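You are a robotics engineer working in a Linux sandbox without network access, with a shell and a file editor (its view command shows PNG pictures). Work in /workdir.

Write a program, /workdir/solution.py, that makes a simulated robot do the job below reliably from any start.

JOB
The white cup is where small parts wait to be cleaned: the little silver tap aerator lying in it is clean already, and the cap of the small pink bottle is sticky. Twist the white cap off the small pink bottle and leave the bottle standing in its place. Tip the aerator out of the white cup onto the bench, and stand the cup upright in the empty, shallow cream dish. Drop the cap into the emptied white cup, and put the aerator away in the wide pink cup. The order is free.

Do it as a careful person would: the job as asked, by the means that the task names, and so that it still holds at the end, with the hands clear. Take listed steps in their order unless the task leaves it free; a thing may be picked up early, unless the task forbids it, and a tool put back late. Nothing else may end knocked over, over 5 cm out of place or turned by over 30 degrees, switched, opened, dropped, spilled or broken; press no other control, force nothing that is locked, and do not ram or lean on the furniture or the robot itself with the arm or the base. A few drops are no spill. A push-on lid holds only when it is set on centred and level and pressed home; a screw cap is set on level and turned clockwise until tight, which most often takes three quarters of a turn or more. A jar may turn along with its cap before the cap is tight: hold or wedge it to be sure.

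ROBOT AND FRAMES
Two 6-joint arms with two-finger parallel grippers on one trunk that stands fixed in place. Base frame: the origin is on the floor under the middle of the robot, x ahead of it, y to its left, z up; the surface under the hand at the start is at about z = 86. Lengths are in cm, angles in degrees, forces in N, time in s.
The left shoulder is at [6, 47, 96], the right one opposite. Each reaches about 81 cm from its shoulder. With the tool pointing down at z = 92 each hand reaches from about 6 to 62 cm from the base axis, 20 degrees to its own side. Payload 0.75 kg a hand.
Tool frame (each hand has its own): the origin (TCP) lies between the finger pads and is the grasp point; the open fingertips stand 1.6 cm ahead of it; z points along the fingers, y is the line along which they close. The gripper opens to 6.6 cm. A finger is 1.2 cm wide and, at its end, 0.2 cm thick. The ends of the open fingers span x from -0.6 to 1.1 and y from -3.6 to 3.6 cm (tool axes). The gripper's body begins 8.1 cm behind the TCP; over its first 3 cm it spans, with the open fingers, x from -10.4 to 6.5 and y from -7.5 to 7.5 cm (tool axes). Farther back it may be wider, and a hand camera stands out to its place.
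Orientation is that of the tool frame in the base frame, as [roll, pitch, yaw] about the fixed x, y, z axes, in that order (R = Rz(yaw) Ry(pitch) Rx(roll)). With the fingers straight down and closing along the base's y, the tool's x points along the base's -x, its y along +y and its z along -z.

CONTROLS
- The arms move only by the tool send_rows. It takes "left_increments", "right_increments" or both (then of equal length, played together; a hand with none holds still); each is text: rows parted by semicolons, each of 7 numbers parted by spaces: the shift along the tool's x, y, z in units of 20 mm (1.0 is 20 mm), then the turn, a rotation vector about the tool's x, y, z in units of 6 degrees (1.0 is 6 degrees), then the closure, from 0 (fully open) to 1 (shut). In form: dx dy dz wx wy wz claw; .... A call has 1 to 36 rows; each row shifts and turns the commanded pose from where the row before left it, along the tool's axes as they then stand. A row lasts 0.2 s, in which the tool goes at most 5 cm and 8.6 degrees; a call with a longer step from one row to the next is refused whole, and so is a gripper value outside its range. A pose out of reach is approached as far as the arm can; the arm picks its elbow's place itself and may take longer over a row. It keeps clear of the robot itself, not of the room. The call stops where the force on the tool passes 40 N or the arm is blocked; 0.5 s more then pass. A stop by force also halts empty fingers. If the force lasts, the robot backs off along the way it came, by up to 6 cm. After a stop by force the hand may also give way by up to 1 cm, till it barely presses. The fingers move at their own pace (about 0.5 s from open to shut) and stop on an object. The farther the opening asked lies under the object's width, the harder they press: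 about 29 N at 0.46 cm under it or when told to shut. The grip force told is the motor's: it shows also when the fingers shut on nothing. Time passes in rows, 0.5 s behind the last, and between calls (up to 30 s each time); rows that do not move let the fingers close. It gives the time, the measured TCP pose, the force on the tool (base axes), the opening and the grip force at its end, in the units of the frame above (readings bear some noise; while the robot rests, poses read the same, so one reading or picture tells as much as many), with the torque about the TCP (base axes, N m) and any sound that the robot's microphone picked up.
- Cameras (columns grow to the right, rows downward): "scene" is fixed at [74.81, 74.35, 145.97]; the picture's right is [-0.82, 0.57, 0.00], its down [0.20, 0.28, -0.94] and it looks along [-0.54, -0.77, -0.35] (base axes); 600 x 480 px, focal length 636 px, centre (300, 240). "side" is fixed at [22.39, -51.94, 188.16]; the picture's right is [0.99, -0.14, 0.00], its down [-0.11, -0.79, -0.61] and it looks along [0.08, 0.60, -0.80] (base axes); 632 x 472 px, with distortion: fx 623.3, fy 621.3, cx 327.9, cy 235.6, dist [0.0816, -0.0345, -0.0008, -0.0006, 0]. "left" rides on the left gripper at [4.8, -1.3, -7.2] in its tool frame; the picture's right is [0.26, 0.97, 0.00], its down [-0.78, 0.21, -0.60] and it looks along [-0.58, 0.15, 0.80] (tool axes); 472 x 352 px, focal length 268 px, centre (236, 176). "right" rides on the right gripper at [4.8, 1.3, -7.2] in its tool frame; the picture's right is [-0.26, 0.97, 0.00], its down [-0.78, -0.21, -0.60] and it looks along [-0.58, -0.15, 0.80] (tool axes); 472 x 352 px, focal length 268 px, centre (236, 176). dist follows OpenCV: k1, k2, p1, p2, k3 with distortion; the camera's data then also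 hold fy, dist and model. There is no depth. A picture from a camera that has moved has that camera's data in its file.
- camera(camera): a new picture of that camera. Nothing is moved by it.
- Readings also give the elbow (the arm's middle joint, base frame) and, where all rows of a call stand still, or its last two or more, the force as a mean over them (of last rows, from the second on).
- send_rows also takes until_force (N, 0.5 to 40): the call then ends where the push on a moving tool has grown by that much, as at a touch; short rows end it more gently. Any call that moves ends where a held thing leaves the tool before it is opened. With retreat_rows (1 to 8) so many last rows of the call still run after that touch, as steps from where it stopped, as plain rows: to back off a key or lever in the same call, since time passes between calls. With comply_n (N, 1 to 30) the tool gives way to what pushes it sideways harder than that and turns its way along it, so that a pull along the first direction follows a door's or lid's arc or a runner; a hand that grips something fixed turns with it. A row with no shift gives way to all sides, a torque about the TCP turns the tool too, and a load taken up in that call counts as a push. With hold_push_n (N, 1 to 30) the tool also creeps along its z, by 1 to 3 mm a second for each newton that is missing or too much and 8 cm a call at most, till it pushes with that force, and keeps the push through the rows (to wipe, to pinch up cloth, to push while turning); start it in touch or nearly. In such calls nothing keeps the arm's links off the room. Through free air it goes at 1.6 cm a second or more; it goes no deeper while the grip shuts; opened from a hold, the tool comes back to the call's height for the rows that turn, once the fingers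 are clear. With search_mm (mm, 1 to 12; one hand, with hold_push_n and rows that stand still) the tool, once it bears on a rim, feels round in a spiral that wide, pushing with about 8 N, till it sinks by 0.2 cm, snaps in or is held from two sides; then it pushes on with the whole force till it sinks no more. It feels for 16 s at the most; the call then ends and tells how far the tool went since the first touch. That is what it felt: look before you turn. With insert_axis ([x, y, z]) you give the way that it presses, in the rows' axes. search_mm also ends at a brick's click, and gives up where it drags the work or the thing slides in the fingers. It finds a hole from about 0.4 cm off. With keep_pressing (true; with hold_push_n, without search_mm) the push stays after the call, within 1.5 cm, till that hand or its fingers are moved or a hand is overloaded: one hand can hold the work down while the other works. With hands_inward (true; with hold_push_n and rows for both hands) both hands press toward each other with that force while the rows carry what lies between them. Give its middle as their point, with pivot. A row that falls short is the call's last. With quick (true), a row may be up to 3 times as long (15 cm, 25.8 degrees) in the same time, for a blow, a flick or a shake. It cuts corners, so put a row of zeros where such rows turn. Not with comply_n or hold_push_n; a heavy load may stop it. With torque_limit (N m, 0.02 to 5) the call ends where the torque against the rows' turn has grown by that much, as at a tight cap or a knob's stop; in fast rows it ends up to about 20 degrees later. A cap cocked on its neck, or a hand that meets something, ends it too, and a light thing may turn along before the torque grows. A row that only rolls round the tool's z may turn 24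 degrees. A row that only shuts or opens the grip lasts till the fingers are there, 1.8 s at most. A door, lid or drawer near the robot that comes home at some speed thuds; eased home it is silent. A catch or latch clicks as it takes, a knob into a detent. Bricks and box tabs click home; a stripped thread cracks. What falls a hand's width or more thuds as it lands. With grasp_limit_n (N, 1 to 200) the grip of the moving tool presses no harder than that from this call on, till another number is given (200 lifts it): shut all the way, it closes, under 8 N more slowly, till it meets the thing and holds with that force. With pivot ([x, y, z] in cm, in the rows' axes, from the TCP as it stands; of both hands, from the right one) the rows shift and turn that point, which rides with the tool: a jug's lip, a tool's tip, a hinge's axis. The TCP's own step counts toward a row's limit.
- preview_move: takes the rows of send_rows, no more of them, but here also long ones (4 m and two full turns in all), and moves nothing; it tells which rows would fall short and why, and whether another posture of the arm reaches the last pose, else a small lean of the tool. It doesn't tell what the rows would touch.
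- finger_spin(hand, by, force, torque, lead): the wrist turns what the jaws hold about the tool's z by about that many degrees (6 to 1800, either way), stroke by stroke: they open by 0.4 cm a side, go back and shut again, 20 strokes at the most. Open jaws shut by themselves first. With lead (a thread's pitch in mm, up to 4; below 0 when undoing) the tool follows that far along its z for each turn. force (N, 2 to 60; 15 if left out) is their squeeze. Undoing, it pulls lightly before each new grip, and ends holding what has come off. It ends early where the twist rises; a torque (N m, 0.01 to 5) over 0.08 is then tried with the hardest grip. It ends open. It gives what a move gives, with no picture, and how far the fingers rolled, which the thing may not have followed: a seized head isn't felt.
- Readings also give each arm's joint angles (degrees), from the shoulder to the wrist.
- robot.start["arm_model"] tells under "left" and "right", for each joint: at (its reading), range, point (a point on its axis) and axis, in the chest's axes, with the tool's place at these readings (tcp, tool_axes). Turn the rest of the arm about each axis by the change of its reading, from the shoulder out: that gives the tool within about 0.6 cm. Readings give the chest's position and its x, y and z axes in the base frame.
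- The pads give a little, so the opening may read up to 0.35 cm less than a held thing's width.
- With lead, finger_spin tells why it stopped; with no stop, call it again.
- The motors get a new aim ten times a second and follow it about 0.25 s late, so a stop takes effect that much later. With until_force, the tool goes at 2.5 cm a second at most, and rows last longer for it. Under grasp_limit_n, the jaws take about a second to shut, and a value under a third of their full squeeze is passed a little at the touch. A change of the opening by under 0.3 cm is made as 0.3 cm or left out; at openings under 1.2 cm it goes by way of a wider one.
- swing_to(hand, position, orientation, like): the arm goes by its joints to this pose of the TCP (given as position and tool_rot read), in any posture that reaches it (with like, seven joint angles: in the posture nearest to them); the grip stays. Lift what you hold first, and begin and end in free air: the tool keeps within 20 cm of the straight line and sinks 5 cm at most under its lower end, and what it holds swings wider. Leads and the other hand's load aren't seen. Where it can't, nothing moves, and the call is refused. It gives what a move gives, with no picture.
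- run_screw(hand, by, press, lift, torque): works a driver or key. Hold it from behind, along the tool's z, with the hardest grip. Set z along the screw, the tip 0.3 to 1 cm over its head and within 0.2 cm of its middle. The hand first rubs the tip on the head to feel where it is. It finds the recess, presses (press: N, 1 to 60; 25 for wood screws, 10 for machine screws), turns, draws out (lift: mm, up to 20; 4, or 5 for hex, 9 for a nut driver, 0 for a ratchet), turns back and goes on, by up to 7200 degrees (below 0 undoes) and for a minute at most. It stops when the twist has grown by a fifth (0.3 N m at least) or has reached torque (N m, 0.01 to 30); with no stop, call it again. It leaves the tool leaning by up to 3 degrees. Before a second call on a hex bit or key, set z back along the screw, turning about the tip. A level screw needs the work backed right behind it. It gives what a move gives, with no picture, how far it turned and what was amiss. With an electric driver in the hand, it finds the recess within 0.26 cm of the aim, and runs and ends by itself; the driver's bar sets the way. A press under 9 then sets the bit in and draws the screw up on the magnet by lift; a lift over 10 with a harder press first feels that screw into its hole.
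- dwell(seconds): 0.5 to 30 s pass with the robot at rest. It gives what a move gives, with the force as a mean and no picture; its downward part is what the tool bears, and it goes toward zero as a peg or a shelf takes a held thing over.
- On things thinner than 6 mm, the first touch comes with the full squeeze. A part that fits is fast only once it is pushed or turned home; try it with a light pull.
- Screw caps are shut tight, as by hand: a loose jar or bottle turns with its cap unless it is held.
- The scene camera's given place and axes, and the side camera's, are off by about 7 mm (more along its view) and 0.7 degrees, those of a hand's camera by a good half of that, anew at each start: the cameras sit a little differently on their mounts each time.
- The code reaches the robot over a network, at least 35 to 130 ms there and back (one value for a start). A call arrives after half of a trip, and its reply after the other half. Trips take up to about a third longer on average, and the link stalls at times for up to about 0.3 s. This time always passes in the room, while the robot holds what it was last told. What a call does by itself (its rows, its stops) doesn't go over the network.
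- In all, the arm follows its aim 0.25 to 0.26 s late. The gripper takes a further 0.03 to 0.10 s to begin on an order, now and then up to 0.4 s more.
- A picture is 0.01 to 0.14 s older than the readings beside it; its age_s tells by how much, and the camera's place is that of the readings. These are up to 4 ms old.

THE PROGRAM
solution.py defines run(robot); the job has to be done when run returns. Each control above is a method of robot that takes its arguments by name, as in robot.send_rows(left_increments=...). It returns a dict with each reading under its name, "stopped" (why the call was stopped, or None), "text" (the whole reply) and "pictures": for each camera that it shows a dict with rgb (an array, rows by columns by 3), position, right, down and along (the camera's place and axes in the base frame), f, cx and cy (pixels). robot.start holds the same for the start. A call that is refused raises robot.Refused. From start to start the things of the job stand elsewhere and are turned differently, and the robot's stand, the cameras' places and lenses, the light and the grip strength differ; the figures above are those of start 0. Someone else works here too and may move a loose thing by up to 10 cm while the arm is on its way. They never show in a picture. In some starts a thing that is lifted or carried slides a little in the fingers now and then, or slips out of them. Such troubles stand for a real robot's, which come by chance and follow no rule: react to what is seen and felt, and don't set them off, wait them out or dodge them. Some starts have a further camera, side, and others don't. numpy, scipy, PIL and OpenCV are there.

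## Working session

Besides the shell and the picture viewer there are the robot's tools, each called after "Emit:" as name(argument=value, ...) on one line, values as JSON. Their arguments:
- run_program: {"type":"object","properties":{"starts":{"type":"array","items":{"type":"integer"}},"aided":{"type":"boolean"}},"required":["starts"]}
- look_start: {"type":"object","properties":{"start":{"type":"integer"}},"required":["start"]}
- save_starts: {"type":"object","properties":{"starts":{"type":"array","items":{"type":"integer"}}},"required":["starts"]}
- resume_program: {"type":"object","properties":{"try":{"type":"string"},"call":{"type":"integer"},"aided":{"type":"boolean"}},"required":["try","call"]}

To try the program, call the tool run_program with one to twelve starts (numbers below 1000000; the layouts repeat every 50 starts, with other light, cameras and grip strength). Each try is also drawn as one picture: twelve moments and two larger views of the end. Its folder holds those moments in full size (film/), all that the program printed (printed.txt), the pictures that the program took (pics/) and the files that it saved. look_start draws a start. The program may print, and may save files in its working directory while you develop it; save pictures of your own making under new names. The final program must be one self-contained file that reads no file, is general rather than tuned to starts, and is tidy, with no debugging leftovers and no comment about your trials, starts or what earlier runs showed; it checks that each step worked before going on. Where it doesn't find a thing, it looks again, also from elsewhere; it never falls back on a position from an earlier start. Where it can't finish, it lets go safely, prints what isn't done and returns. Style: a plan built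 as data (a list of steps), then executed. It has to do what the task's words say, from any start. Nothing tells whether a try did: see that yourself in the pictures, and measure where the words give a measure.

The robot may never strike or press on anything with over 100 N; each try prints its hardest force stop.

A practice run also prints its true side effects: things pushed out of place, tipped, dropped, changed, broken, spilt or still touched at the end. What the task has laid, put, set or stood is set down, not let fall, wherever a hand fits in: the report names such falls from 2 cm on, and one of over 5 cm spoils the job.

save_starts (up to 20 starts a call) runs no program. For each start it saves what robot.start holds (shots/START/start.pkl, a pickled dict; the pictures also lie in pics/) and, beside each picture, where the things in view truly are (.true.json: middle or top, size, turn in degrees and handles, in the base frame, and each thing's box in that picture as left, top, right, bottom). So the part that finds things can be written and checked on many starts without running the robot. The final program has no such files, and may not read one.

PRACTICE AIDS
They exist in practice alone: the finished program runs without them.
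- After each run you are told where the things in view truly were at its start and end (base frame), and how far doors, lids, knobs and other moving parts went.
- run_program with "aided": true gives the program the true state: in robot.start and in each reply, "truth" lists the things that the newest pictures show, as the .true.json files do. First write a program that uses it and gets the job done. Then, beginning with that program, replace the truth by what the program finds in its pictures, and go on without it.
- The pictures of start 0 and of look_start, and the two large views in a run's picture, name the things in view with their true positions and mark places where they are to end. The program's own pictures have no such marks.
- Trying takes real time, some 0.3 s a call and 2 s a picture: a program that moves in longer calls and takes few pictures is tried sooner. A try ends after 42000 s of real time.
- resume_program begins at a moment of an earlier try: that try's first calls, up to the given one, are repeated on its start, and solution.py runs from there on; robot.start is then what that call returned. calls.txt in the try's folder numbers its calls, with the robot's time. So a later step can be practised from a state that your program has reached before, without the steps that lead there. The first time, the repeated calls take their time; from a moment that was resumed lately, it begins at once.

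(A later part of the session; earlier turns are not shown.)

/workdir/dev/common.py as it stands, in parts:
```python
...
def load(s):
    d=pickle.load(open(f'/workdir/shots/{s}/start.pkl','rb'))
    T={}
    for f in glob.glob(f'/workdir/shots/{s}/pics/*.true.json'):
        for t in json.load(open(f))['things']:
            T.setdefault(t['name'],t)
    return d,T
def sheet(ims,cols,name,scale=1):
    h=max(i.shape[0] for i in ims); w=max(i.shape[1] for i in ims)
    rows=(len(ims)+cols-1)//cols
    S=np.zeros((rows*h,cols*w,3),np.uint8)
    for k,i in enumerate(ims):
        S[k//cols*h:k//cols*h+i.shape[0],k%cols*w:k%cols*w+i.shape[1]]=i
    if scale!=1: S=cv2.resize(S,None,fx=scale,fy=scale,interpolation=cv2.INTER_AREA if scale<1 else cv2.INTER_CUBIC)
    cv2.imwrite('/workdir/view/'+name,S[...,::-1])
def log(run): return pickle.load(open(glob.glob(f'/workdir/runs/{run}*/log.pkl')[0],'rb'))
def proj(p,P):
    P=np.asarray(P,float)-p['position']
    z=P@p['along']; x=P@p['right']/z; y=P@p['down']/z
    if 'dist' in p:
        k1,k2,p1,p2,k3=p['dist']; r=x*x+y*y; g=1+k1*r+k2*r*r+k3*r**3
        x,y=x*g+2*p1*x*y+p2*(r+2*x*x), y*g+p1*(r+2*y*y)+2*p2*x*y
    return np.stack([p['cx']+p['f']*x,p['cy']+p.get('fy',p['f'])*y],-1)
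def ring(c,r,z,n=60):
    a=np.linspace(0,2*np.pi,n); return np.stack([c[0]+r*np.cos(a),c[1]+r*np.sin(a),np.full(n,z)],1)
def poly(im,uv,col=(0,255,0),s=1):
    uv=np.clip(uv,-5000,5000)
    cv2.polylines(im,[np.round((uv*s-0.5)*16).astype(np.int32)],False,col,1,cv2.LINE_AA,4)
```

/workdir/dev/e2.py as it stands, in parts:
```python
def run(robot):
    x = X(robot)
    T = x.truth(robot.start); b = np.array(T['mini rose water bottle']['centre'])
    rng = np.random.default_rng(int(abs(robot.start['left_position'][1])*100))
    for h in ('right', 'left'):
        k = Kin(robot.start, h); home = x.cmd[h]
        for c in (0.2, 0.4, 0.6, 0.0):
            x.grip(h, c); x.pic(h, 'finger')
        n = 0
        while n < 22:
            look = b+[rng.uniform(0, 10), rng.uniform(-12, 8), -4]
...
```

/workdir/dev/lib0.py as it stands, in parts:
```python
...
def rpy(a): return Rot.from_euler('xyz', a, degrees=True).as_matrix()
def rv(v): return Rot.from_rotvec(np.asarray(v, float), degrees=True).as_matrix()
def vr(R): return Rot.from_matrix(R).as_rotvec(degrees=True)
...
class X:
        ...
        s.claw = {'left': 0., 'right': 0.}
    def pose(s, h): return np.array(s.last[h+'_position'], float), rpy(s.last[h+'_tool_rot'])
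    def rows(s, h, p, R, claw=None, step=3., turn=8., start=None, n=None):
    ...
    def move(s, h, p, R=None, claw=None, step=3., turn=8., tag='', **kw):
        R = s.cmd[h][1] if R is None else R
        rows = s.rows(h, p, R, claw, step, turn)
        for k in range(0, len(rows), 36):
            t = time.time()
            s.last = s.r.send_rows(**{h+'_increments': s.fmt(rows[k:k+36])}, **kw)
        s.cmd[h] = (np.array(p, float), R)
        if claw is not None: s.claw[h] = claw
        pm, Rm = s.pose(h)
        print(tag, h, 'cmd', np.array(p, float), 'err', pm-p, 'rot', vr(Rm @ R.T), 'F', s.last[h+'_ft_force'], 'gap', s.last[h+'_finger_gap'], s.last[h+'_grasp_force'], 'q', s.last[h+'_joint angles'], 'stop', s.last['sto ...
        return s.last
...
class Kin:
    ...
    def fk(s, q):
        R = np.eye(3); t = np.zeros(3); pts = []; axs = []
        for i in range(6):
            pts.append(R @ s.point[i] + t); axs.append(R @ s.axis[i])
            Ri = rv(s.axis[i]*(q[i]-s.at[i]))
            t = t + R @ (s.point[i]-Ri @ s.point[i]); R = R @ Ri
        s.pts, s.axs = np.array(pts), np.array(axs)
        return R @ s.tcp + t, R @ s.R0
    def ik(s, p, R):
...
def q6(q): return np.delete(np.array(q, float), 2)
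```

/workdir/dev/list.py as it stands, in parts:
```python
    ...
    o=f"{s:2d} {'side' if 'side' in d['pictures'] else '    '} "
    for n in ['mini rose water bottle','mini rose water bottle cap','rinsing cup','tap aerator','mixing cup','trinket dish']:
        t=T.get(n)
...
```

View /workdir/view/a.png

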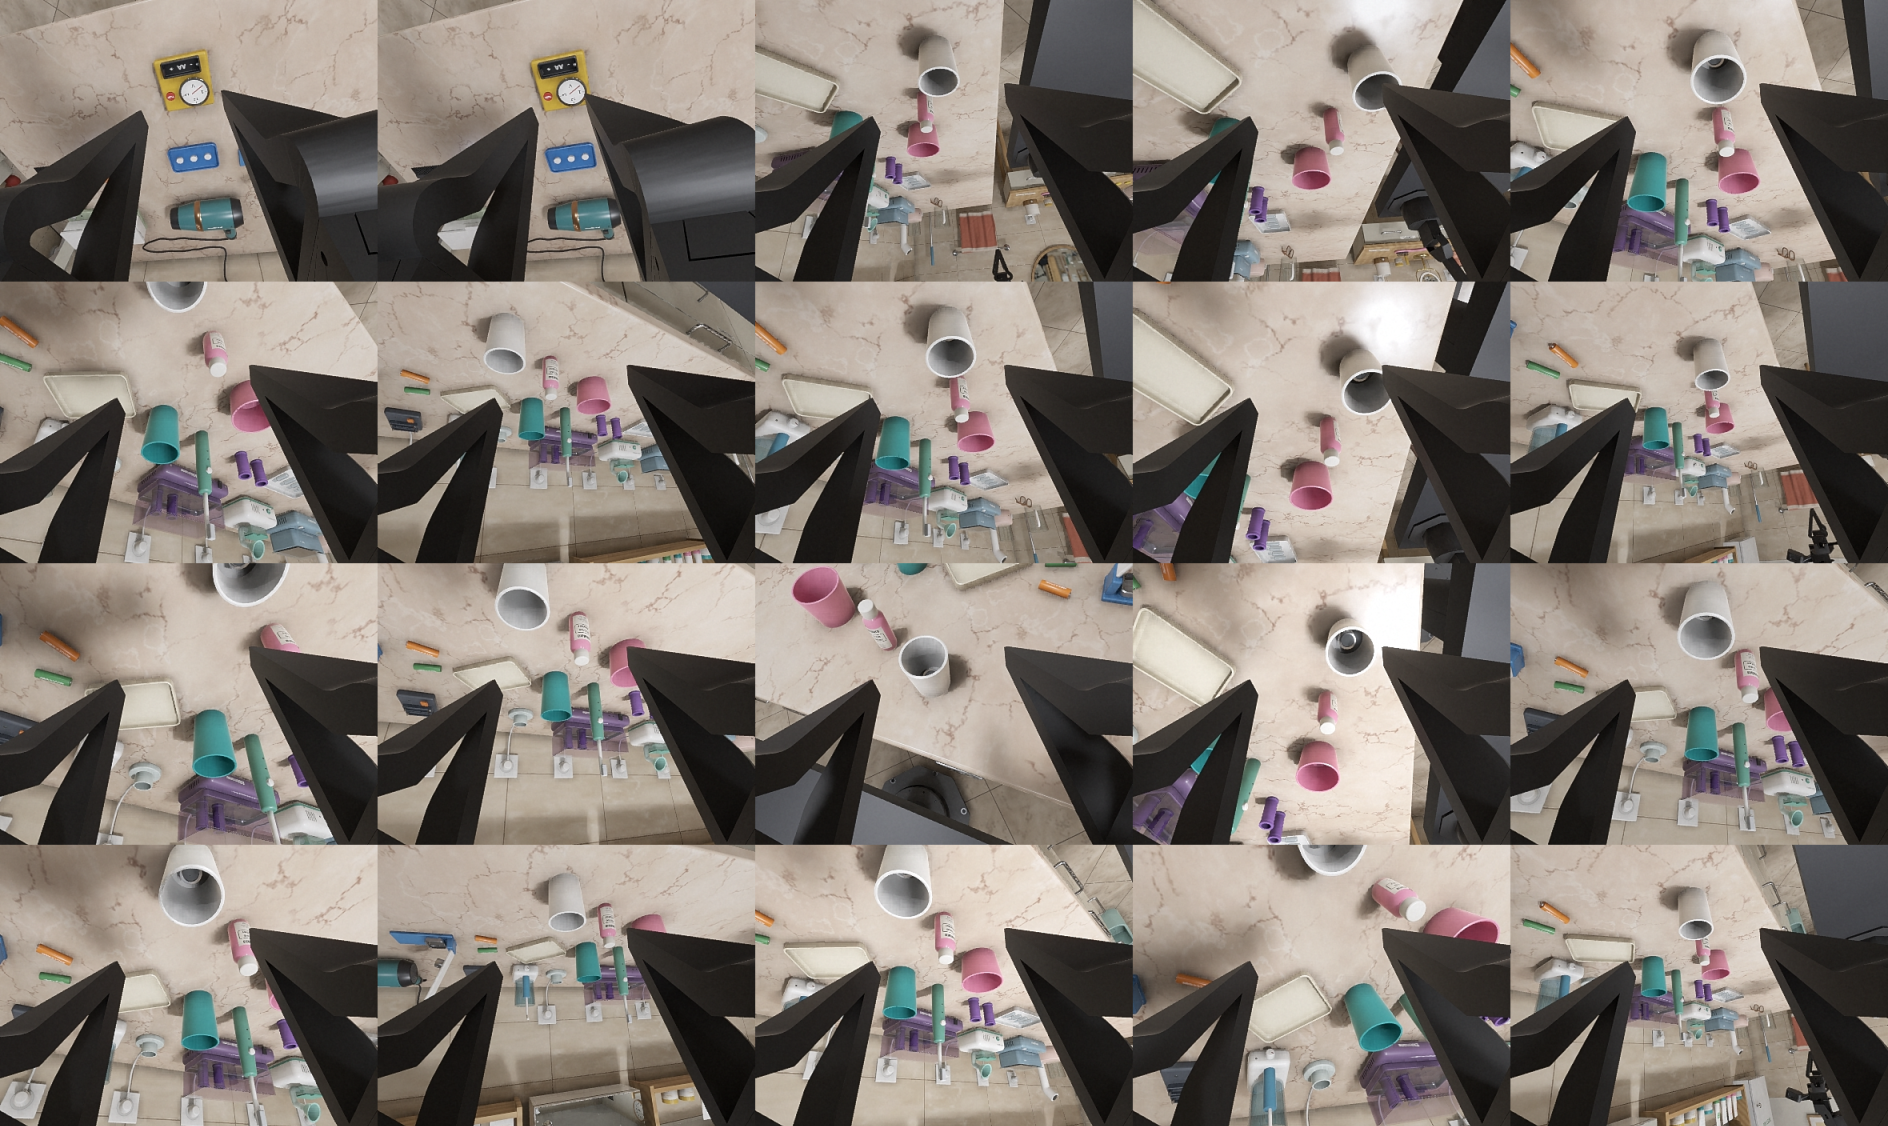

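```bash
cd /workdir/dev; cat > gt.py <<'E'
from common import *
from scipy.spatial.transform import Rotation as Rot
from scipy.optimize import least_squares
from scipy.spatial import cKDTree
import scipy.sparse as sp
np.set_printoptions(precision=2, suppress=True, linewidth=200)
RES=0.1; X0,X1,Y0,Y1=-13,34,-70,60
def camR(p): return Rot.from_matrix(np.stack([p['right'],p['down'],p['along']],1)).as_matrix()
def withpose(p,R,t):
    q=dict(p); q.update(position=t,right=R[:,0],down=R[:,1],along=R[:,2]); return q
def ortho(p,off,res=RES):
    xs=np.arange(X0,X1,res)+off[0]; ys=np.arange(Y0,Y1,res)+off[1]
    P=np.stack(np.broadcast_arrays(xs[:,None],ys[None],86.),-1)
    uv=proj(p,P).astype(np.float32); d=P-p['position']; z=d@p['along']; n=np.linalg.norm(d,axis=-1)
    h,w=p['rgb'].shape[:2]
    ok=(z>0.3*n)&(uv[...,0]>2)&(uv[...,0]<w-3)&(uv[...,1]>2)&(uv[...,1]<h-3)&(-d[...,2]/n>0.25)
    im=cv2.remap(p['rgb'],uv[...,0]-.5,uv[...,1]-.5,cv2.INTER_CUBIC)
    return im,ok
def feats(p,off):
    im,ok=ortho(p,off)
    f=cv2.GaussianBlur(im.astype(np.float32),(0,0),1)+4
    g=np.log(f[...,1]+f[...,2]); bright=f.mean(-1)>50
    ch=np.stack([np.log(f[...,0]/f[...,1]),np.log(f[...,2]/f[...,1])],-1)
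    if (ok&bright).sum()<100: return np.zeros((0,2)),np.zeros((0,128),np.float32),np.zeros((0,2))
    med=np.median(ch[ok&bright],0)
    m=ok&bright&(np.linalg.norm(ch-med,axis=-1)<0.25)
    mf=m.astype(np.float32)
    hp=(g-cv2.GaussianBlur(g*mf,(0,0),5)/(cv2.GaussianBlur(mf,(0,0),5)+1e-6))*mf
    u=np.clip(128+hp*900,0,255).astype(np.uint8)
    m=cv2.erode(m.astype(np.uint8),np.ones((9,9)))
    sift=cv2.SIFT_create(contrastThreshold=0.02)
    pts=cv2.goodFeaturesToTrack(u,500,0.01,5,mask=m,blockSize=7)
    if pts is None: return np.zeros((0,2)),np.zeros((0,128),np.float32),np.zeros((0,2))
    kp=[cv2.KeyPoint(float(a),float(b),6,0) for a,b in pts[:,0]]
    kp,de=sift.compute(u,kp)
    xy=np.array([[k.pt[1]*RES+X0,k.pt[0]*RES+Y0] for k in kp])
    uv=proj(p,np.c_[xy+off[:2],np.full(len(xy),86.)])
    return xy,de,uv
def match(a,b,rad=5):
    if len(a[0])<10 or len(b[0])<10: return None
    D=np.linalg.norm(a[0][:,None]-b[0][None],axis=-1)
    S=np.sqrt(np.maximum((a[1]**2).sum(1)[:,None]+(b[1]**2).sum(1)[None]-2*a[1]@b[1].T,0)); S[D>rad]=1e9
    j=S.argmin(1); i=np.arange(len(j)); k=(S.argmin(0)[j]==i)&(S[i,j]<300)
    i,j=i[k],j[k]
    if len(i)<14: return None
    H,m=cv2.findHomography(a[0][i],b[0][j],cv2.RANSAC,0.2)
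    if H is None or m.sum()<14: return None
    m=m[:,0]>0
    return i[m],j[m]
def rays(p,uv):
    return np.c_[(uv-[p['cx'],p['cy']])/p['f'],np.ones(len(uv))]
E
cat > gt_ba.py <<'E'
from gt import *
I=[]
for s in (0,4,8):
    d,T=load(s); off=np.array(T['mini rose water bottle']['centre']); off[2]=0
    for e in log(f'003_start{s}'):
        if e['tag']=='finger' and e['state'][e['cam']+'_finger_gap']<6.5: continue
        p=e['pictures'][e['cam']]
        I.append(dict(s=s,h=e['cam'],p=p,off=off,st=e['state'],f=feats(p,off),R=camR(p),t=p['position']-off))
A=[];B=[];RA=[];RB=[]
rng=np.random.default_rng(0)
for a in range(len(I)):
    for b in range(a):
        m=match(I[a]['f'],I[b]['f'])
        if m is None: continue
        k=rng.permutation(len(m[0]))[:16]
        A+=[a]*len(k);B+=[b]*len(k);RA.append(rays(I[a]['p'],I[a]['f'][2][m[0][k]]));RB.append(rays(I[b]['p'],I[b]['f'][2][m[1][k]]))
A=np.array(A);B=np.array(B);RA=np.vstack(RA);RB=np.vstack(RB);n=len(I);print(n,len(A))
R0=np.array([i['R'] for i in I]);t0=np.array([i['t'] for i in I])
def poses(x):
    x=x.reshape(-1,6); return Rot.from_rotvec(x[:,:3],degrees=True).as_matrix()@R0,t0+x[:,3:]
def hit(R,t,r):
    d=np.einsum('nij,nj->ni',R,r); k=(86-t[:,2])/d[:,2]; return t[:,:2]+d[:,:2]*k[:,None],k
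def res(x):
    R,t=poses(x); a,ka=hit(R[A],t[A],RA); b,kb=hit(R[B],t[B],RB)
    return (a-b)/(np.hypot(ka,kb)/268)[:,None]
x=np.zeros(n*6)
for it in range(25):
    r=res(x); w=1/(1+(np.linalg.norm(r,axis=1)/max(1,20*0.7**it))**2)
    rows=[];cols=[];vals=[]
    R,t=poses(x); a,ka=hit(R[A],t[A],RA); b,kb=hit(R[B],t[B],RB)
    for k in range(6):
        dx=np.zeros((n,6));dx[:,k]=1e-4; R2,t2=poses(x+dx.ravel())
        a2,ka2=hit(R2[A],t2[A],RA); b2,kb2=hit(R2[B],t2[B],RB)
        Ja=((a2-b)/(np.hypot(ka2,kb)/268)[:,None]-r)/1e-4; Jb=((a-b2)/(np.hypot(ka,kb2)/268)[:,None]-r)/1e-4
        for J,idx in ((Ja,A),(Jb,B)):
            rows.append(np.arange(2*len(A)));cols.append(np.repeat(idx*6+k,2));vals.append((J*np.sqrt(w)[:,None]).ravel())
    J=sp.csr_matrix((np.concatenate(vals),(np.concatenate(rows),np.concatenate(cols))))
    pr=np.tile([1/9,1/9,1/9,1,1,1],n)
    x-=np.linalg.solve((J.T@J).toarray()+np.diag(pr),J.T@(r*np.sqrt(w)[:,None]).ravel()+pr*x)
print(np.median(np.linalg.norm(r,axis=1)))
R,t=poses(x)
good=np.linalg.norm(r,axis=1)<2
for k,i in enumerate(I): i.update(Rt=R[k],tt=t[k],n=int(((A==k)|(B==k))[good].sum()))
pickle.dump(I,open('ba.pkl','wb'))
print([i['n'] for i in I])
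ims=[]
for i in I[2:138:12]:
    d,T=load(i['s']); p=withpose(i['p'],i['Rt'],i['tt']+i['off']); im=p['rgb'].copy()
    for nme,r,z in [('rinsing cup',3,93),('mixing cup',4,92),('mini rose water bottle cap',1.1,94.4),('mini rose water bottle',1.5,86)]:
        poly(im,proj(p,ring(T[nme]['centre'],r,z)))
    ims.append(im)
sheet(ims,4,'a.png')
E
time python3 gt_ba.py
```

```text
138 118384
0.46007864945146043
[471, 1179, 1897, 1962, 1457, 1100, 1771, 1283, 1713, 1812, 1900, 1947, 1806, 1782, 1664, 597, 2000, 1588, 2000, 1529, 1647, 1423, 1140, 112, 1974, 1796, 1937, 2056, 2022, 2015, 1976, 1876, 1715, 1895, 1964, 1652, 1926, 1797, 1323, 1719, 852, 1980, 1665, 2017, 1959, 914, 62, 1780, 1803, 1731, 2031, 1939, 1917, 1858, 1735, 2009, 2005, 2023, 2018, 2053, 2073, 1877, 1918, 1889, 1752, 2011, 1701, 1970, 1959, 112, 1948, 1885, 1762, 1199, 1949, 1905, 1329, 1657, 1957, 1987, 1982, 2013, 1905, 1804, 1870, 163, 817, 1865, 247, 1852, 1481, 1796, 401, 1974, 1786, 1869, 1704, 1895, 1594, 1724, 1848, 1900, 1894, 1893, 1989, 1953, 1585, 1481, 1944, 1791, 1568, 1923, 1494, 2000, 1914, 94, 1924, 1993, 1907, 1840, 1785, 2061, 1925, 1842, 1986, 1955, 1926, 2001, 2007, 1725, 1897, 1972, 1933, 1953, 1828, 1939, 1904, 1944]
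real	1m38.966s
user	2m54.964s
sys	0m2.038s
```

View /workdir/view/a.png

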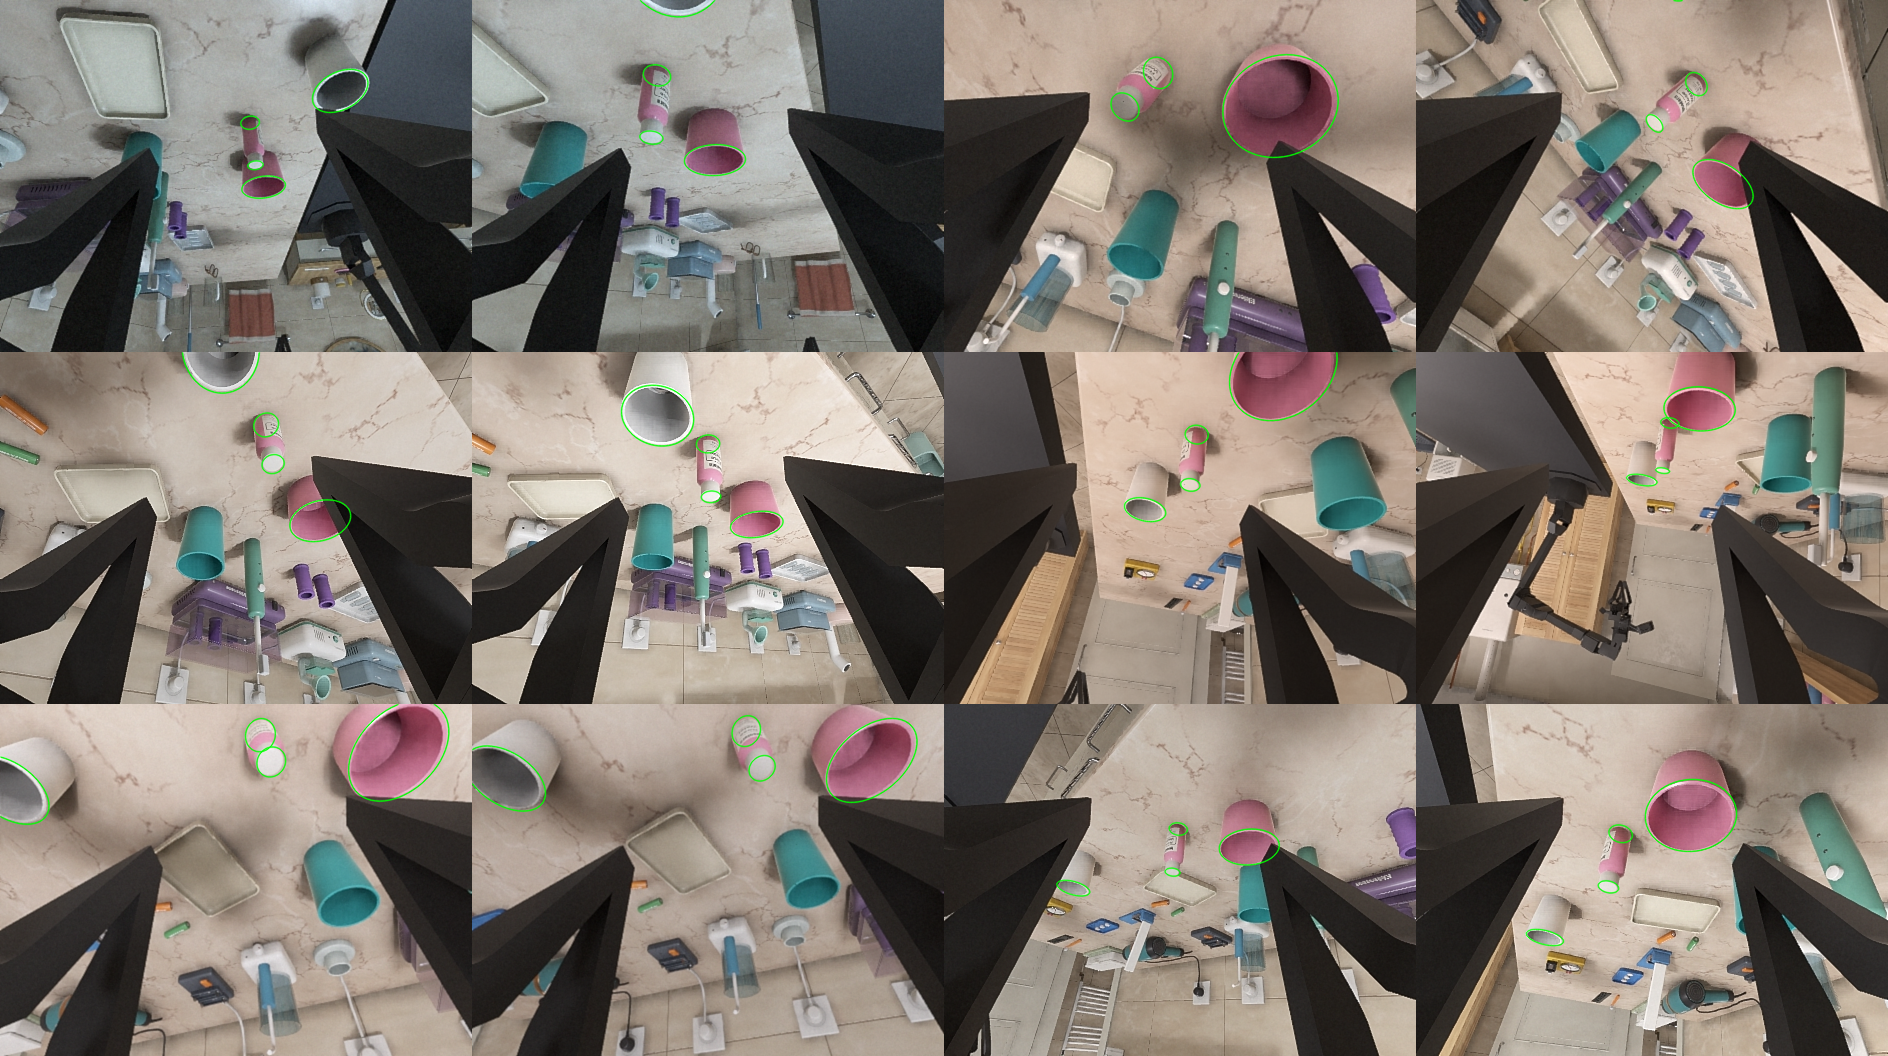

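```bash
cd /workdir/dev; cat > finger.py <<'E'
from gt import *
from lib0 import rpy, rv, vr
from scipy.ndimage import map_coordinates, gaussian_filter1d
def mount(st,h,p):
    Rt=rpy(st[h+'_tool_rot']); return Rt.T@camR(p),Rt.T@(p['position']-st[h+'_position'])
M={}
for h in ('left','right'):
    ms=[mount(load(s)[0],h,load(s)[0]['pictures'][h]) for s in range(20)]
    M[h]=(Rot.from_matrix([m[0] for m in ms]).mean().as_matrix(),np.mean([m[1] for m in ms],0))
def pj(P,h,m):
    R=rv(m[:3])@M[h][0]; c=(P-M[h][1]-m[3:])@R
    return c[:,:2]/c[:,2:]*268+[236,176]
def pts(F,gap):
    C,A,B,D=F.reshape(4,3); P=[];Tn=[]
    for sg in (1,-1):
        for a,b,lo,hi,n in ((C,A,0,.96,14),(A,B,.2,.8,5),(B,D,.03,1,18)):
            t=np.linspace(lo,hi,n)[:,None]; q=a+(b-a)*t; 
            P.append((q+[0,gap/2,0])*[1,sg,1]); Tn.append(np.tile((b-a)*[1,sg,1],(n,1)))
    P=np.vstack(P);Tn=np.vstack(Tn); side=np.sign(P[:,1])
    return P,Tn,side
def geom(F,gap,h,m):
    P,Tn,side=pts(F,gap); uv=pj(P,h,m); t=pj(P+1e-3*Tn,h,m)-uv; t/=np.linalg.norm(t,axis=1)[:,None]
    return uv,np.c_[-t[:,1],t[:,0]]*side[:,None]
def edges(g,uv,n,reach):
    s=np.arange(-reach,reach+.01,.25); q=uv[:,None]+n[:,None]*s[None,:,None]-.5
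    v=map_coordinates(g,[q[...,1],q[...,0]],order=1,cval=np.nan)
    d=np.nan_to_num(gaussian_filter1d(v,3,axis=1,order=1)); k=d.argmax(1)
    return s[k],d.max(1)*4
if __name__=='__main__':
    print(M)
    obs=np.array([[(420,178),(336,141),(323,163),(352,305)],[(30,99),(145,93),(144,121),(30,302)]],float)
    def r0(F):
        F=F.reshape(4,3); a=pj(F+[0,3.3,0],'left',np.zeros(6)); b=pj((F+[0,3.3,0])*[1,-1,1],'left',np.zeros(6)); o=[]
        for u,ob in ((a,obs[0]),(b,obs[1])):
            o+=list((u[1:3]-ob[1:3]).ravel())
            for i,j in ((0,1),(3,2)):
                d=ob[i]-ob[j]; d/=np.linalg.norm(d); e=u[i]-ob[j]; o.append(d[0]*e[1]-d[1]*e[0])
        return np.r_[o,100*(F[0,2]+1.2),100*(F[3,2]+2.5),F[1:,1]*20]
    F=least_squares(r0,np.array([1,1,-1.2,.5,0,1.6,-.5,0,1.6,-2,0,-2.5])).x; print(F.reshape(4,3))
    D=[];keys=[]
    for s in range(20):
        d=load(s)[0]
        for h in M: keys.append((s,h)); D.append((len(keys)-1,h,6.61,d['pictures'][h]['rgb']))
    for s in (0,4,8):
        for e in log(f'003_start{s}'):
            h=e['cam']
            if e['tag']=='finger': D.append((keys.index((s,h)),h,e['state'][h+'_finger_gap'],e['pictures'][h]['rgb']))
    G=[np.sqrt(d[3].astype(np.float32).mean(-1)) for d in D]
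    ms=np.zeros((len(keys),6))
    for k in range(len(keys)):
        best=-1e9; g=cv2.GaussianBlur(G[k],(0,0),1.5)
        for x in np.arange(-.7,.71,.1):
          for y in np.arange(-.7,.71,.1):
            for z in np.arange(-.6,.61,.2):
                uv,n=geom(F,6.61,D[k][1],np.array([0,0,0,x,y,z])); a=uv+n*3;b=uv-n*3
                sc=np.clip(map_coordinates(g,a.T[::-1],order=1,mode='nearest')-map_coordinates(g,b.T[::-1],order=1,mode='nearest'),-2,4).sum()
                if sc>best: best=sc; ms[k,3:]=x,y,z
    for reach in (8,5,3,3):
        O=[]
        for (k,h,gap,_),g in zip(D,G):
            uv,n=geom(F,gap,h,ms[k]); o,w=edges(g,uv,n,reach); O.append((uv+n*o[:,None],n,w>0.8))
        def res(x):
            F=x[:12];m=x[12:].reshape(-1,6); out=[]
            for (k,h,gap,_),(q,n,w) in zip(D,O):
                uv,n2=geom(F,gap,h,m[k]); out.append(((uv-q)*n2).sum(1)*w)
            return np.r_[np.concatenate(out),(m/[.3,.3,.3,.25,.25,.25]).ravel()*.4,100*(F[2]+1.2),100*(F[11]+2.5)]
        r=least_squares(res,np.r_[F,ms.ravel()],loss='soft_l1',f_scale=.5,max_nfev=8); F=r.x[:12];ms=r.x[12:].reshape(-1,6)
        print(np.median(abs(r.fun)),F)
    print(ms.mean(0),ms.std(0)); print(ms[::2].mean(0),ms[1::2].mean(0))
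    pickle.dump((F,dict(zip(keys,ms))),open('finger.pkl','wb'))
    ims=[]
    for k,h,gap,im in D[:4]+D[40:44]:
        im=(255*(im/255.)**.6).astype(np.uint8)
        for u in geom(F,gap,h,ms[k])[0]: cv2.circle(im,tuple(np.round((u-.5)*16).astype(int)),16,(0,255,0),-1,cv2.LINE_AA,4)
        ims.append(im)
    sheet(ims,4,'a.png')
E
time python3 finger.py
```

```text
{'left': (array([[ 0.26, -0.78, -0.58],
       [ 0.97,  0.21,  0.15],
       [ 0.  , -0.6 ,  0.8 ]]), array([ 4.85, -1.27, -7.35])), 'right': (array([[-0.26, -0.78, -0.58],
       [ 0.97, -0.21, -0.15],
       [ 0.  , -0.6 ,  0.8 ]]), array([ 4.85,  1.28, -7.27]))}
[[ 1.97  0.22 -1.2 ]
 [ 1.31 -0.02  0.9 ]
 [ 0.31 -0.03  0.95]
 [-0.65  0.22 -2.5 ]]
0.352994474999377 [ 1.81  0.75 -1.19  1.29 -0.    1.03  0.33 -0.05  0.92 -0.91  0.3  -2.48]
0.17108281383438903 [ 1.68  1.16 -1.18  1.24  0.04  1.15  0.25  0.01  1.07 -1.03  0.36 -2.48]
0.13890086808573915 [ 1.7   1.17 -1.26  1.22  0.05  1.19  0.23  0.01  1.1  -1.05  0.36 -2.5 ]
0.12272551562344591 [ 1.68  1.17 -1.22  1.22  0.05  1.21  0.23  0.01  1.1  -1.06  0.36 -2.5 ]
[-0.02  0.   -0.    0.32  0.04 -0.39] [0.11 0.05 0.22 0.35 0.29 0.38]
[-0.03 -0.   -0.01  0.31  0.08 -0.39] [-0.    0.    0.    0.33 -0.01 -0.39]
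real	1m2.650s
user	1m7.392s
sys	0m0.426s
```

View /workdir/view/a.png

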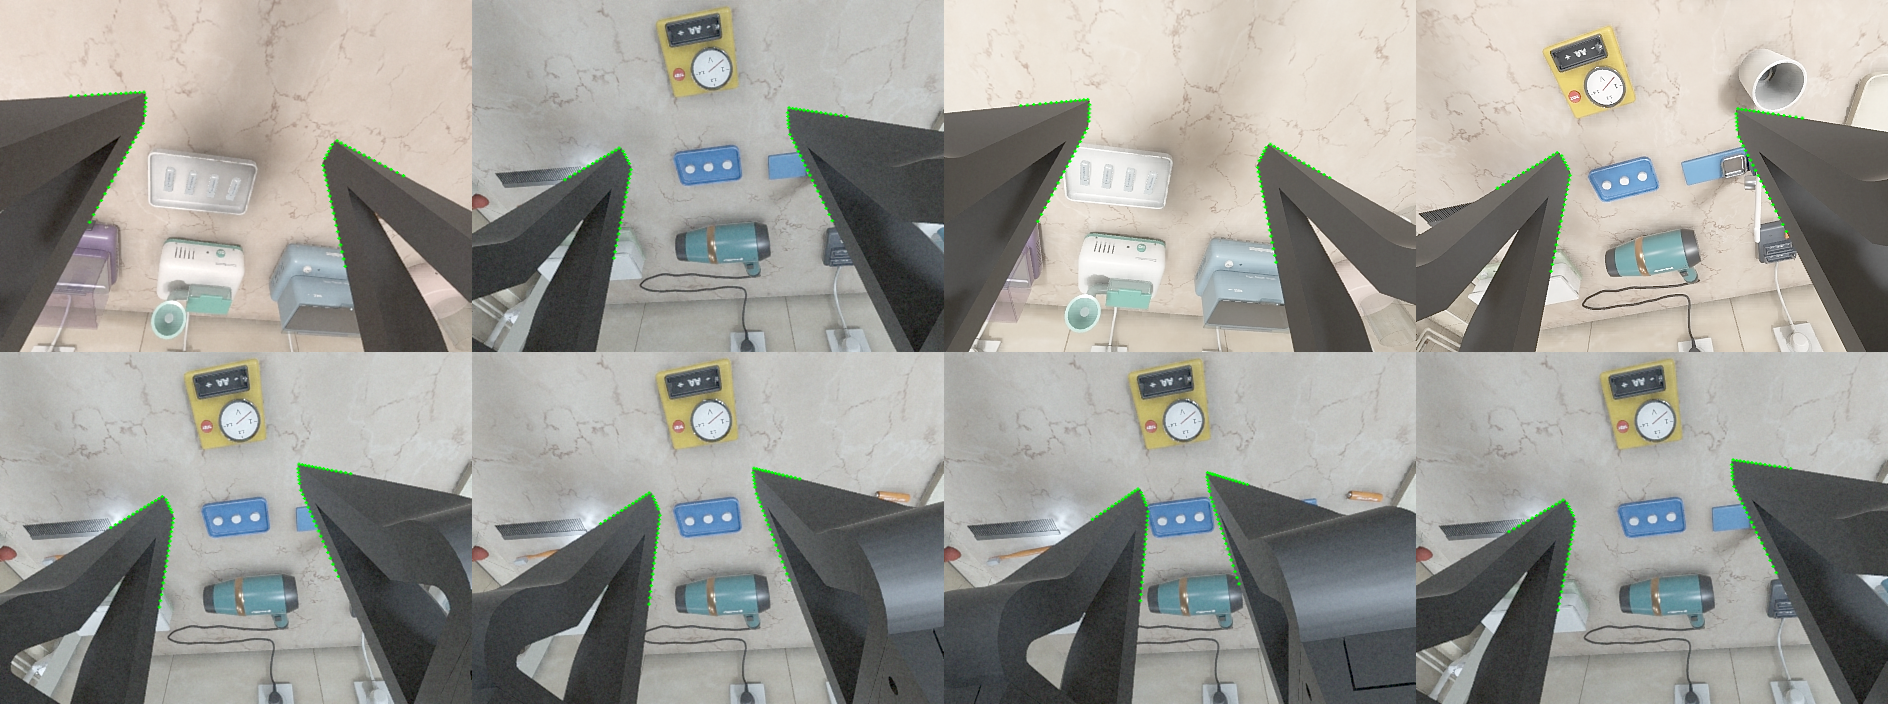

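```bash
cd /workdir/dev; cat > jerr.py <<'E'
from finger import *
from lib0 import Kin,q6
F,ms=pickle.load(open('finger.pkl','rb'))
mean=np.array([0,0,0,.32,0,-.39])
for h in M:
    g=np.array([mount(load(s)[0],h,load(s)[0]['pictures'][h])[1] for s in range(20)]); est=np.array([M[h][1]+(ms[s,h]-mean)[3:] for s in range(20)])
    print(h,'given std',g.std(0),'est std',est.std(0),'diff std',(g-est).std(0),(g-est).mean(0),set(load(s)[0]['pictures'][h]['f'] for s in range(20)))
I=pickle.load(open('ba.pkl','rb'))
out=[]
for i in I:
    if i['n']<300: continue
    h=i['h']; m=ms[i['s'],h]-mean; Rm=rv(m[:3])@M[h][0]; tm=M[h][1]+m[3:]
    R=i['Rt']@Rm.T; p=i['tt']+i['off']-R@tm
    k=Kin(load(i['s'])[0],h); k.range=k.range+[-20,20]; q=q6(i['st'][h+'_joint angles'])
    pr,Rr=np.array(i['st'][h+'_position']),rpy(i['st'][h+'_tool_rot'])
    qs=k.ik(p,R); qt=min(qs,key=lambda a:abs(a-q).sum()) if qs else q*np.nan
    out.append((i['s'],h,q,qt-q,p-pr,vr(Rr.T@R),p,R,pr,Rr))
    if i['s']==0 and h=='right': print(q.round(),qt-q,p-pr,vr(Rr.T@R))
for s in (0,4,8):
    for h in M:
        o=[x for x in out if x[0]==s and x[1]==h]
        print(s,h,'dq',np.nanmean([x[3] for x in o],0),np.nanstd([x[3] for x in o],0),'dp',np.mean([x[4] for x in o],0),np.std([x[4] for x in o],0),'dr',np.mean([x[5] for x in o],0),np.std([x[5] for x in o],0))
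pickle.dump(out,open('jerr.pkl','wb'))
E
python3 jerr.py
```

```text
left given std [0.04 0.04 0.02] est std [0.31 0.27 0.33] diff std [0.31 0.26 0.33] [ 0.01 -0.08  0.  ] {268.0}
right given std [0.06 0.05 0.02] est std [0.38 0.3  0.41] diff std [0.35 0.32 0.41] [-0.01  0.01 -0.  ] {268.0}
[ -0. -19.  91.   0. 109.   0.] [ 1.61 -0.81  0.76 -3.32 -1.32 -3.88] [ 0.01 -0.4   0.01] [ 3.2  -1.31 -4.55]
[ 91.   8.  72. -28.  97.  80.] [ 1.9   0.74  0.33 -3.79 -1.54 -3.75] [-0.21  0.9   0.  ] [-0.79 -3.92 -5.52]
[ 24.   2.  80.  23.  93. -70.] [ 1.95 -1.04  1.87 -3.34 -2.55 -3.74] [-0.13  0.18 -0.64] [ 2.13  2.67 -5.16]
[ 56.  26.  50.  -0. 104.  33.] [ 1.81 -0.48  1.66 -3.55 -2.6  -3.67] [-0.01  0.53 -0.4 ] [ 2.21 -3.03 -4.76]
[ 51.  13.  76.   6.  83. -32.] [ 1.96 -0.32  1.35 -3.6  -2.48 -3.57] [-0.06  0.41 -0.49] [ 3.44  0.78 -5.88]
[   1.   -3.   88.   28.  101. -111.] [ 1.45 -1.52  2.01 -3.08 -2.18 -4.12] [-0.35 -0.11 -0.69] [-0.27  3.31 -4.61]
[ 41.   8.  78.   6.  86. -35.] [ 1.97 -0.63  1.59 -3.55 -2.44 -3.43] [-0.03  0.31 -0.4 ] [ 3.38  0.9  -5.69]
[ 89.  10.  70. -26.  91.  69.] [ 1.92  0.99 -0.11 -3.99 -1.42 -3.64] [-0.31  0.99  0.03] [ 0.09 -3.92 -5.8 ]
[ 27. -16. 101.  28.  82. -64.] [ 2.41 -0.83  1.41 -3.58 -2.69 -3.31] [-0.11  0.12 -0.73] [ 2.31  2.38 -5.73]
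[ 61.  28.  49.  -5. 100.  48.] [ 1.71 -0.47  1.77 -3.64 -2.7  -3.7 ] [-0.01  0.52 -0.34] [ 1.33 -3.63 -5.09]
[ 52.  29.  53.   6.  97. -54.] [ 1.83 -0.41  1.39 -3.55 -2.3  -3.55] [-0.14  0.51 -0.48] [ 2.9   2.3  -5.12]
[ 43. -22. 104.  10.  83. -31.] [ 2.88 -0.39  0.97 -3.88 -2.17 -2.67] [ 0.11  0.26 -0.36] [ 3.36  0.68 -5.84]
[ 37. -13. 104.  21.  68. -47.] [ 2.26 -0.53  1.11 -3.79 -2.35 -3.28] [-0.09  0.14 -0.46] [ 2.69  1.4  -6.63]
[61. 17. 65. -1. 84.  3.] [ 1.76  0.1   0.65 -3.71 -2.02 -3.75] [ 0.    0.63 -0.31] [ 3.13 -1.34 -6.01]
[ 61.  -5. 101.   6.  59. -13.] [ 2.17  0.11  0.55 -4.17 -1.98 -3.11] [-0.12  0.49 -0.23] [ 2.81 -0.41 -7.28]
[ -23.  -25.  112.   37.  106. -103.] [ 0.63 -1.22  1.31 -2.88 -1.26 -4.67] [-0.51 -0.36 -0.82] [ 0.02  3.   -4.4 ]
[43. 11. 76. 18. 86. 12.] [ 1.88 -0.72  1.77 -3.5  -3.   -3.8 ] [-0.01  0.26 -0.67] [ 3.04 -1.94 -5.63]
[ 28.   7.  78.  28.  88. -72.] [ 1.78 -0.61  1.28 -3.37 -2.22 -3.86] [-0.1   0.22 -0.66] [ 1.7   2.8  -5.42]
[ 41.   7.  91.  33.  50. 129.] [ 2.14 -0.3   0.88 -4.91 -2.51 -2.58] [-0.3   0.34 -0.62] [-2.56 -1.78 -7.22]
[  8. -11. 112.  56.  90. -24.] [ 1.67 -1.35  1.95 -2.79 -2.95 -4.35] [-0.56  0.14 -1.25] [ 3.39  0.33 -4.97]
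[ 76.   6.  75. -11.  84.  35.] [ 2.    0.5   0.45 -3.9  -1.91 -3.41] [-0.08  0.8  -0.16] [ 1.9  -2.99 -6.13]
[63. 36. 34. -5. 99. 36.] [ 1.7  -0.41  1.87 -3.81 -2.75 -3.78] [-0.05  0.64 -0.31] [ 2.03 -3.09 -5.16]
[ 95.   3.  90. -35.  81.  79.] [ 1.88  0.93 -0.02 -3.75 -1.25 -3.85] [-0.44  1.05  0.17] [-0.87 -3.73 -6.45]
0 left dq [ 0.34  1.1  -1.34 -2.08  1.33 -2.74] [0.54 0.49 0.89 0.28 0.64 0.45] dp [ 0.42  0.08 -0.1 ] [0.19 0.05 0.25] dr [-1.39  0.46  3.16] [1.16 1.41 0.52]
0 right dq [ 1.88 -0.38  1.17 -3.63 -2.2  -3.63] [0.39 0.66 0.62 0.43 0.52 0.45] dp [-0.15  0.37 -0.43] [0.17 0.37 0.32] dr [ 1.76 -0.46 -5.61] [1.65 2.48 0.76]
4 left dq [-0.95 -0.9   1.01  3.35 -1.03 -0.76] [0.4  0.28 0.56 0.38 0.49 0.38] dp [-0.23 -0.03  0.22] [0.28 0.24 0.48] dr [ 0.89 -1.55 -0.78] [1.67 1.99 0.8 ]
4 right dq [ 0.44  0.61 -0.05 -1.67  0.45 -2.87] [0.35 0.22 0.23 0.23 0.29 0.3 ] dp [ 0.19 -0.11 -0.36] [0.17 0.08 0.14] dr [ 0.68  0.87 -3.73] [1.15 0.77 0.59]
8 left dq [-0.11  0.35 -0.02 -0.35 -0.03  0.52] [0.14 0.34 0.58 0.24 0.4  0.27] dp [ 0.24  0.01 -0.29] [0.08 0.08 0.06] dr [-0.2   0.06 -0.43] [0.32 0.42 0.17]
8 right dq [ 0.55 -0.87  1.05 -0.24 -1.61  1.29] [0.44 0.55 0.88 0.3  0.62 0.48] dp [-0.2   0.28  0.03] [0.06 0.17 0.08] dr [-0.16 -0.68  0.66] [1.1  0.62 0.09]
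```

```bash
cd /workdir/dev; cat > jfit.py <<'E'
from finger import *
from lib0 import Kin,q6
out=pickle.load(open('jerr.pkl','rb'))
def design(k,q):
    p,R=k.fk(q); J=np.vstack([np.cross(k.axs,p-k.pts).T*np.pi/180,k.axs.T])
    m=[(0.5*(k.pts[1]+k.pts[2]),0.8,1),(k.pts[2]*.6+k.pts[4]*.4,1.0,2),(k.pts[4]+R[:,2]*8-R[:,0]*1,0.8,5)]
    tau=np.array([sum(w*np.cross(c-k.pts[j],[0,0,-.098])@k.axs[j] for c,w,l in m if l>=j) for j in range(6)])
    Z=np.zeros((3,3));E=np.eye(3)
    Fr=rv(k.axs[5]*-(q[5]))@R
    cols=dict(off=J,base=np.vstack([E,Z]),tool=np.vstack([R,Z]),toolrot=np.vstack([Z,R]),grav=(J*tau)[:,1:5],
      jrot=np.vstack([np.zeros((3,6)),k.axs.T]),
      links=np.vstack([np.stack([(k.pts[2]-k.pts[1])/30,(k.pts[4]-k.pts[2])/30],1),np.zeros((3,2))]),
      baserot=np.vstack([np.cross(E,p-k.S).T*np.pi/180,E]),wristrot=np.vstack([Z,Fr]),wristpos=np.vstack([Fr,Z]),
      gain=J*(q-k.at)/50, sign=(J*np.sign(tau))[:,[3,4]])
    return cols
for names in (['off'],['off','base'],['off','tool'],['off','base','tool'],['off','base','tool','grav'],['jrot','base'],['jrot','off'],['jrot','off','tool'],['jrot','off','base','tool','grav'],['wristrot','off','tool'],['off','base','tool','grav','gain']):
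    print(names)
    for s in (0,4,8):
        line=''
        for h in M:
            k=Kin(load(s)[0],h); o=[x for x in out if x[0]==s and x[1]==h]
            A=[];b=[]
            for x in o:
                c=design(k,x[2]); A.append(np.hstack([c[n] for n in names])); b.append(np.r_[x[4],vr(x[7]@x[9].T)])
            W=np.tile([1,1,1,.3,.3,.3],len(o));A=np.vstack(A);b=np.concatenate(b)
            th=np.linalg.solve((A*W[:,None]**2).T@A+1e-4*np.eye(A.shape[1]),(A*W[:,None]**2).T@b); r=(A@th-b).reshape(-1,6)
            line+=f'   {np.sqrt((r**2).mean(0))}'
            if names in (['off','base','tool','grav'],['jrot','off','tool']): print('      ',s,h,th)
        print(line)
E
python3 jfit.py
```

```text
['off']
   [0.14 0.17 0.12 0.2  0.19 0.11]   [0.22 0.16 0.17 0.32 0.46 0.29]
   [0.14 0.14 0.1  0.19 0.23 0.11]   [0.11 0.12 0.09 0.19 0.26 0.14]
   [0.08 0.13 0.06 0.11 0.22 0.15]   [0.16 0.14 0.14 0.25 0.29 0.13]
['off', 'base']
   [0.05 0.04 0.05 0.08 0.06 0.09]   [0.06 0.06 0.12 0.14 0.27 0.11]
   [0.06 0.04 0.04 0.17 0.23 0.08]   [0.05 0.05 0.05 0.11 0.2  0.08]
   [0.04 0.05 0.04 0.08 0.19 0.09]   [0.06 0.04 0.06 0.19 0.16 0.04]
['off', 'tool']
   [0.09 0.11 0.1  0.18 0.21 0.09]   [0.16 0.13 0.16 0.3  0.38 0.27]
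   [0.05 0.05 0.09 0.17 0.27 0.09]   [0.04 0.05 0.08 0.24 0.19 0.13]
   [0.05 0.06 0.05 0.09 0.24 0.15]   [0.13 0.13 0.14 0.25 0.28 0.12]
['off', 'base', 'tool']
   [0.02 0.03 0.03 0.08 0.07 0.05]   [0.05 0.06 0.11 0.15 0.25 0.11]
   [0.03 0.02 0.05 0.18 0.22 0.08]   [0.04 0.04 0.04 0.12 0.19 0.08]
   [0.03 0.02 0.03 0.09 0.17 0.06]   [0.03 0.02 0.05 0.18 0.16 0.04]
['off', 'base', 'tool', 'grav']
       0 left [ 1.09  0.09 -0.49 -2.32  1.46 -1.98  0.62 -0.07  0.05 -0.08 -0.03  0.23  0.01  0.06  0.24  0.13]
       0 right [ 0.74  0.25 -1.02 -3.34 -1.81 -4.91 -0.84  0.28  0.14 -0.02 -0.01  0.08  0.02  0.38 -0.41 -0.6 ]
   [0.02 0.03 0.03 0.08 0.04 0.05]   [0.05 0.05 0.11 0.15 0.19 0.1 ]
       4 left [-1.02  0.21 -1.11  3.39 -1.22 -0.87 -0.31  0.34  0.19  0.03 -0.09 -0.06 -0.01  0.31 -0.38  0.  ]
       4 right [-0.05  0.19 -0.01 -1.44  0.71 -3.43 -0.05  0.29  0.02 -0.07  0.03  0.12 -0.01  0.1  -0.22 -0.33]
   [0.03 0.03 0.03 0.13 0.22 0.08]   [0.04 0.04 0.04 0.11 0.18 0.07]
       8 left [ 0.39 -0.31  0.92 -0.48 -0.05  0.91  0.46  0.03  0.02 -0.05 -0.01  0.13  0.02 -0.08 -0.21 -0.05]
       8 right [-0.29 -0.01 -1.39 -0.07 -1.21  0.39 -0.72  0.11 -0.04 -0.07  0.01  0.1   0.01  0.34 -0.27 -0.29]
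   [0.03 0.02 0.03 0.08 0.16 0.06]   [0.03 0.02 0.04 0.18 0.15 0.04]
['jrot', 'base']
   [0.19 0.05 0.25 0.08 0.06 0.05]   [0.17 0.37 0.32 0.16 0.17 0.09]
   [0.28 0.24 0.48 0.18 0.2  0.07]   [0.17 0.08 0.14 0.09 0.15 0.07]
   [0.08 0.08 0.06 0.1  0.16 0.06]   [0.06 0.17 0.08 0.17 0.16 0.05]
['jrot', 'off']
   [0.16 0.15 0.08 0.08 0.06 0.05]   [0.21 0.17 0.1  0.16 0.17 0.09]
   [0.14 0.15 0.07 0.18 0.2  0.07]   [0.12 0.08 0.09 0.09 0.15 0.07]
   [0.08 0.12 0.07 0.1  0.16 0.06]   [0.14 0.16 0.06 0.17 0.16 0.05]
['jrot', 'off', 'tool']
       0 left [ 0.54  0.09  0.09 -0.06  1.03 -1.    0.52 -0.18 -0.09 -2.21  0.4  -1.   -0.15  0.06  0.43]
       0 right [-1.09  0.13  0.13 -0.16 -1.16 -2.56  1.59  0.44 -0.05 -3.26 -0.67 -2.56 -0.03  0.22  0.04]
   [0.07 0.09 0.06 0.08 0.06 0.05]   [0.16 0.12 0.12 0.16 0.17 0.09]
       4 left [-0.09 -0.03 -0.03 -0.27 -0.82 -0.5  -1.06  0.19  0.06  3.65 -0.38 -0.5   0.11 -0.12 -0.42]
       4 right [-0.44  0.21  0.21 -0.39  0.27 -1.83  0.13 -0.13  0.26 -1.08  0.26 -1.83 -0.09  0.02  0.37]
   [0.03 0.04 0.04 0.18 0.2  0.07]   [0.04 0.04 0.05 0.09 0.15 0.07]
       8 left [ 0.42  0.17  0.17 -0.22 -0.02  0.44 -0.08 -0.1   0.27 -0.29 -0.09  0.44 -0.07  0.08  0.29]
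       8 right [-0.74 -0.15 -0.15  0.33 -1.29  0.23  0.53  0.28 -0.12 -0.39 -0.01  0.23 -0.05  0.14 -0.17]
   [0.05 0.06 0.04 0.1  0.16 0.06]   [0.1  0.12 0.07 0.17 0.16 0.05]
['jrot', 'off', 'base', 'tool', 'grav']
   [0.02 0.03 0.03 0.08 0.04 0.04]   [0.05 0.04 0.08 0.13 0.13 0.08]
   [0.02 0.02 0.02 0.12 0.21 0.07]   [0.03 0.02 0.03 0.08 0.15 0.07]
   [0.03 0.02 0.03 0.08 0.15 0.06]   [0.03 0.02 0.04 0.17 0.15 0.04]
['wristrot', 'off', 'tool']
   [0.07 0.09 0.06 0.14 0.11 0.09]   [0.16 0.13 0.11 0.35 0.23 0.2 ]
   [0.03 0.04 0.04 0.18 0.2  0.11]   [0.04 0.05 0.05 0.24 0.19 0.14]
   [0.05 0.06 0.04 0.09 0.22 0.15]   [0.1  0.12 0.06 0.24 0.21 0.16]
['off', 'base', 'tool', 'grav', 'gain']
   [0.02 0.03 0.03 0.07 0.05 0.05]   [0.05 0.05 0.11 0.15 0.18 0.1 ]
   [0.03 0.02 0.03 0.08 0.14 0.08]   [0.04 0.03 0.05 0.1  0.12 0.08]
   [0.03 0.02 0.04 0.07 0.12 0.05]   [0.03 0.03 0.04 0.14 0.12 0.06]
```

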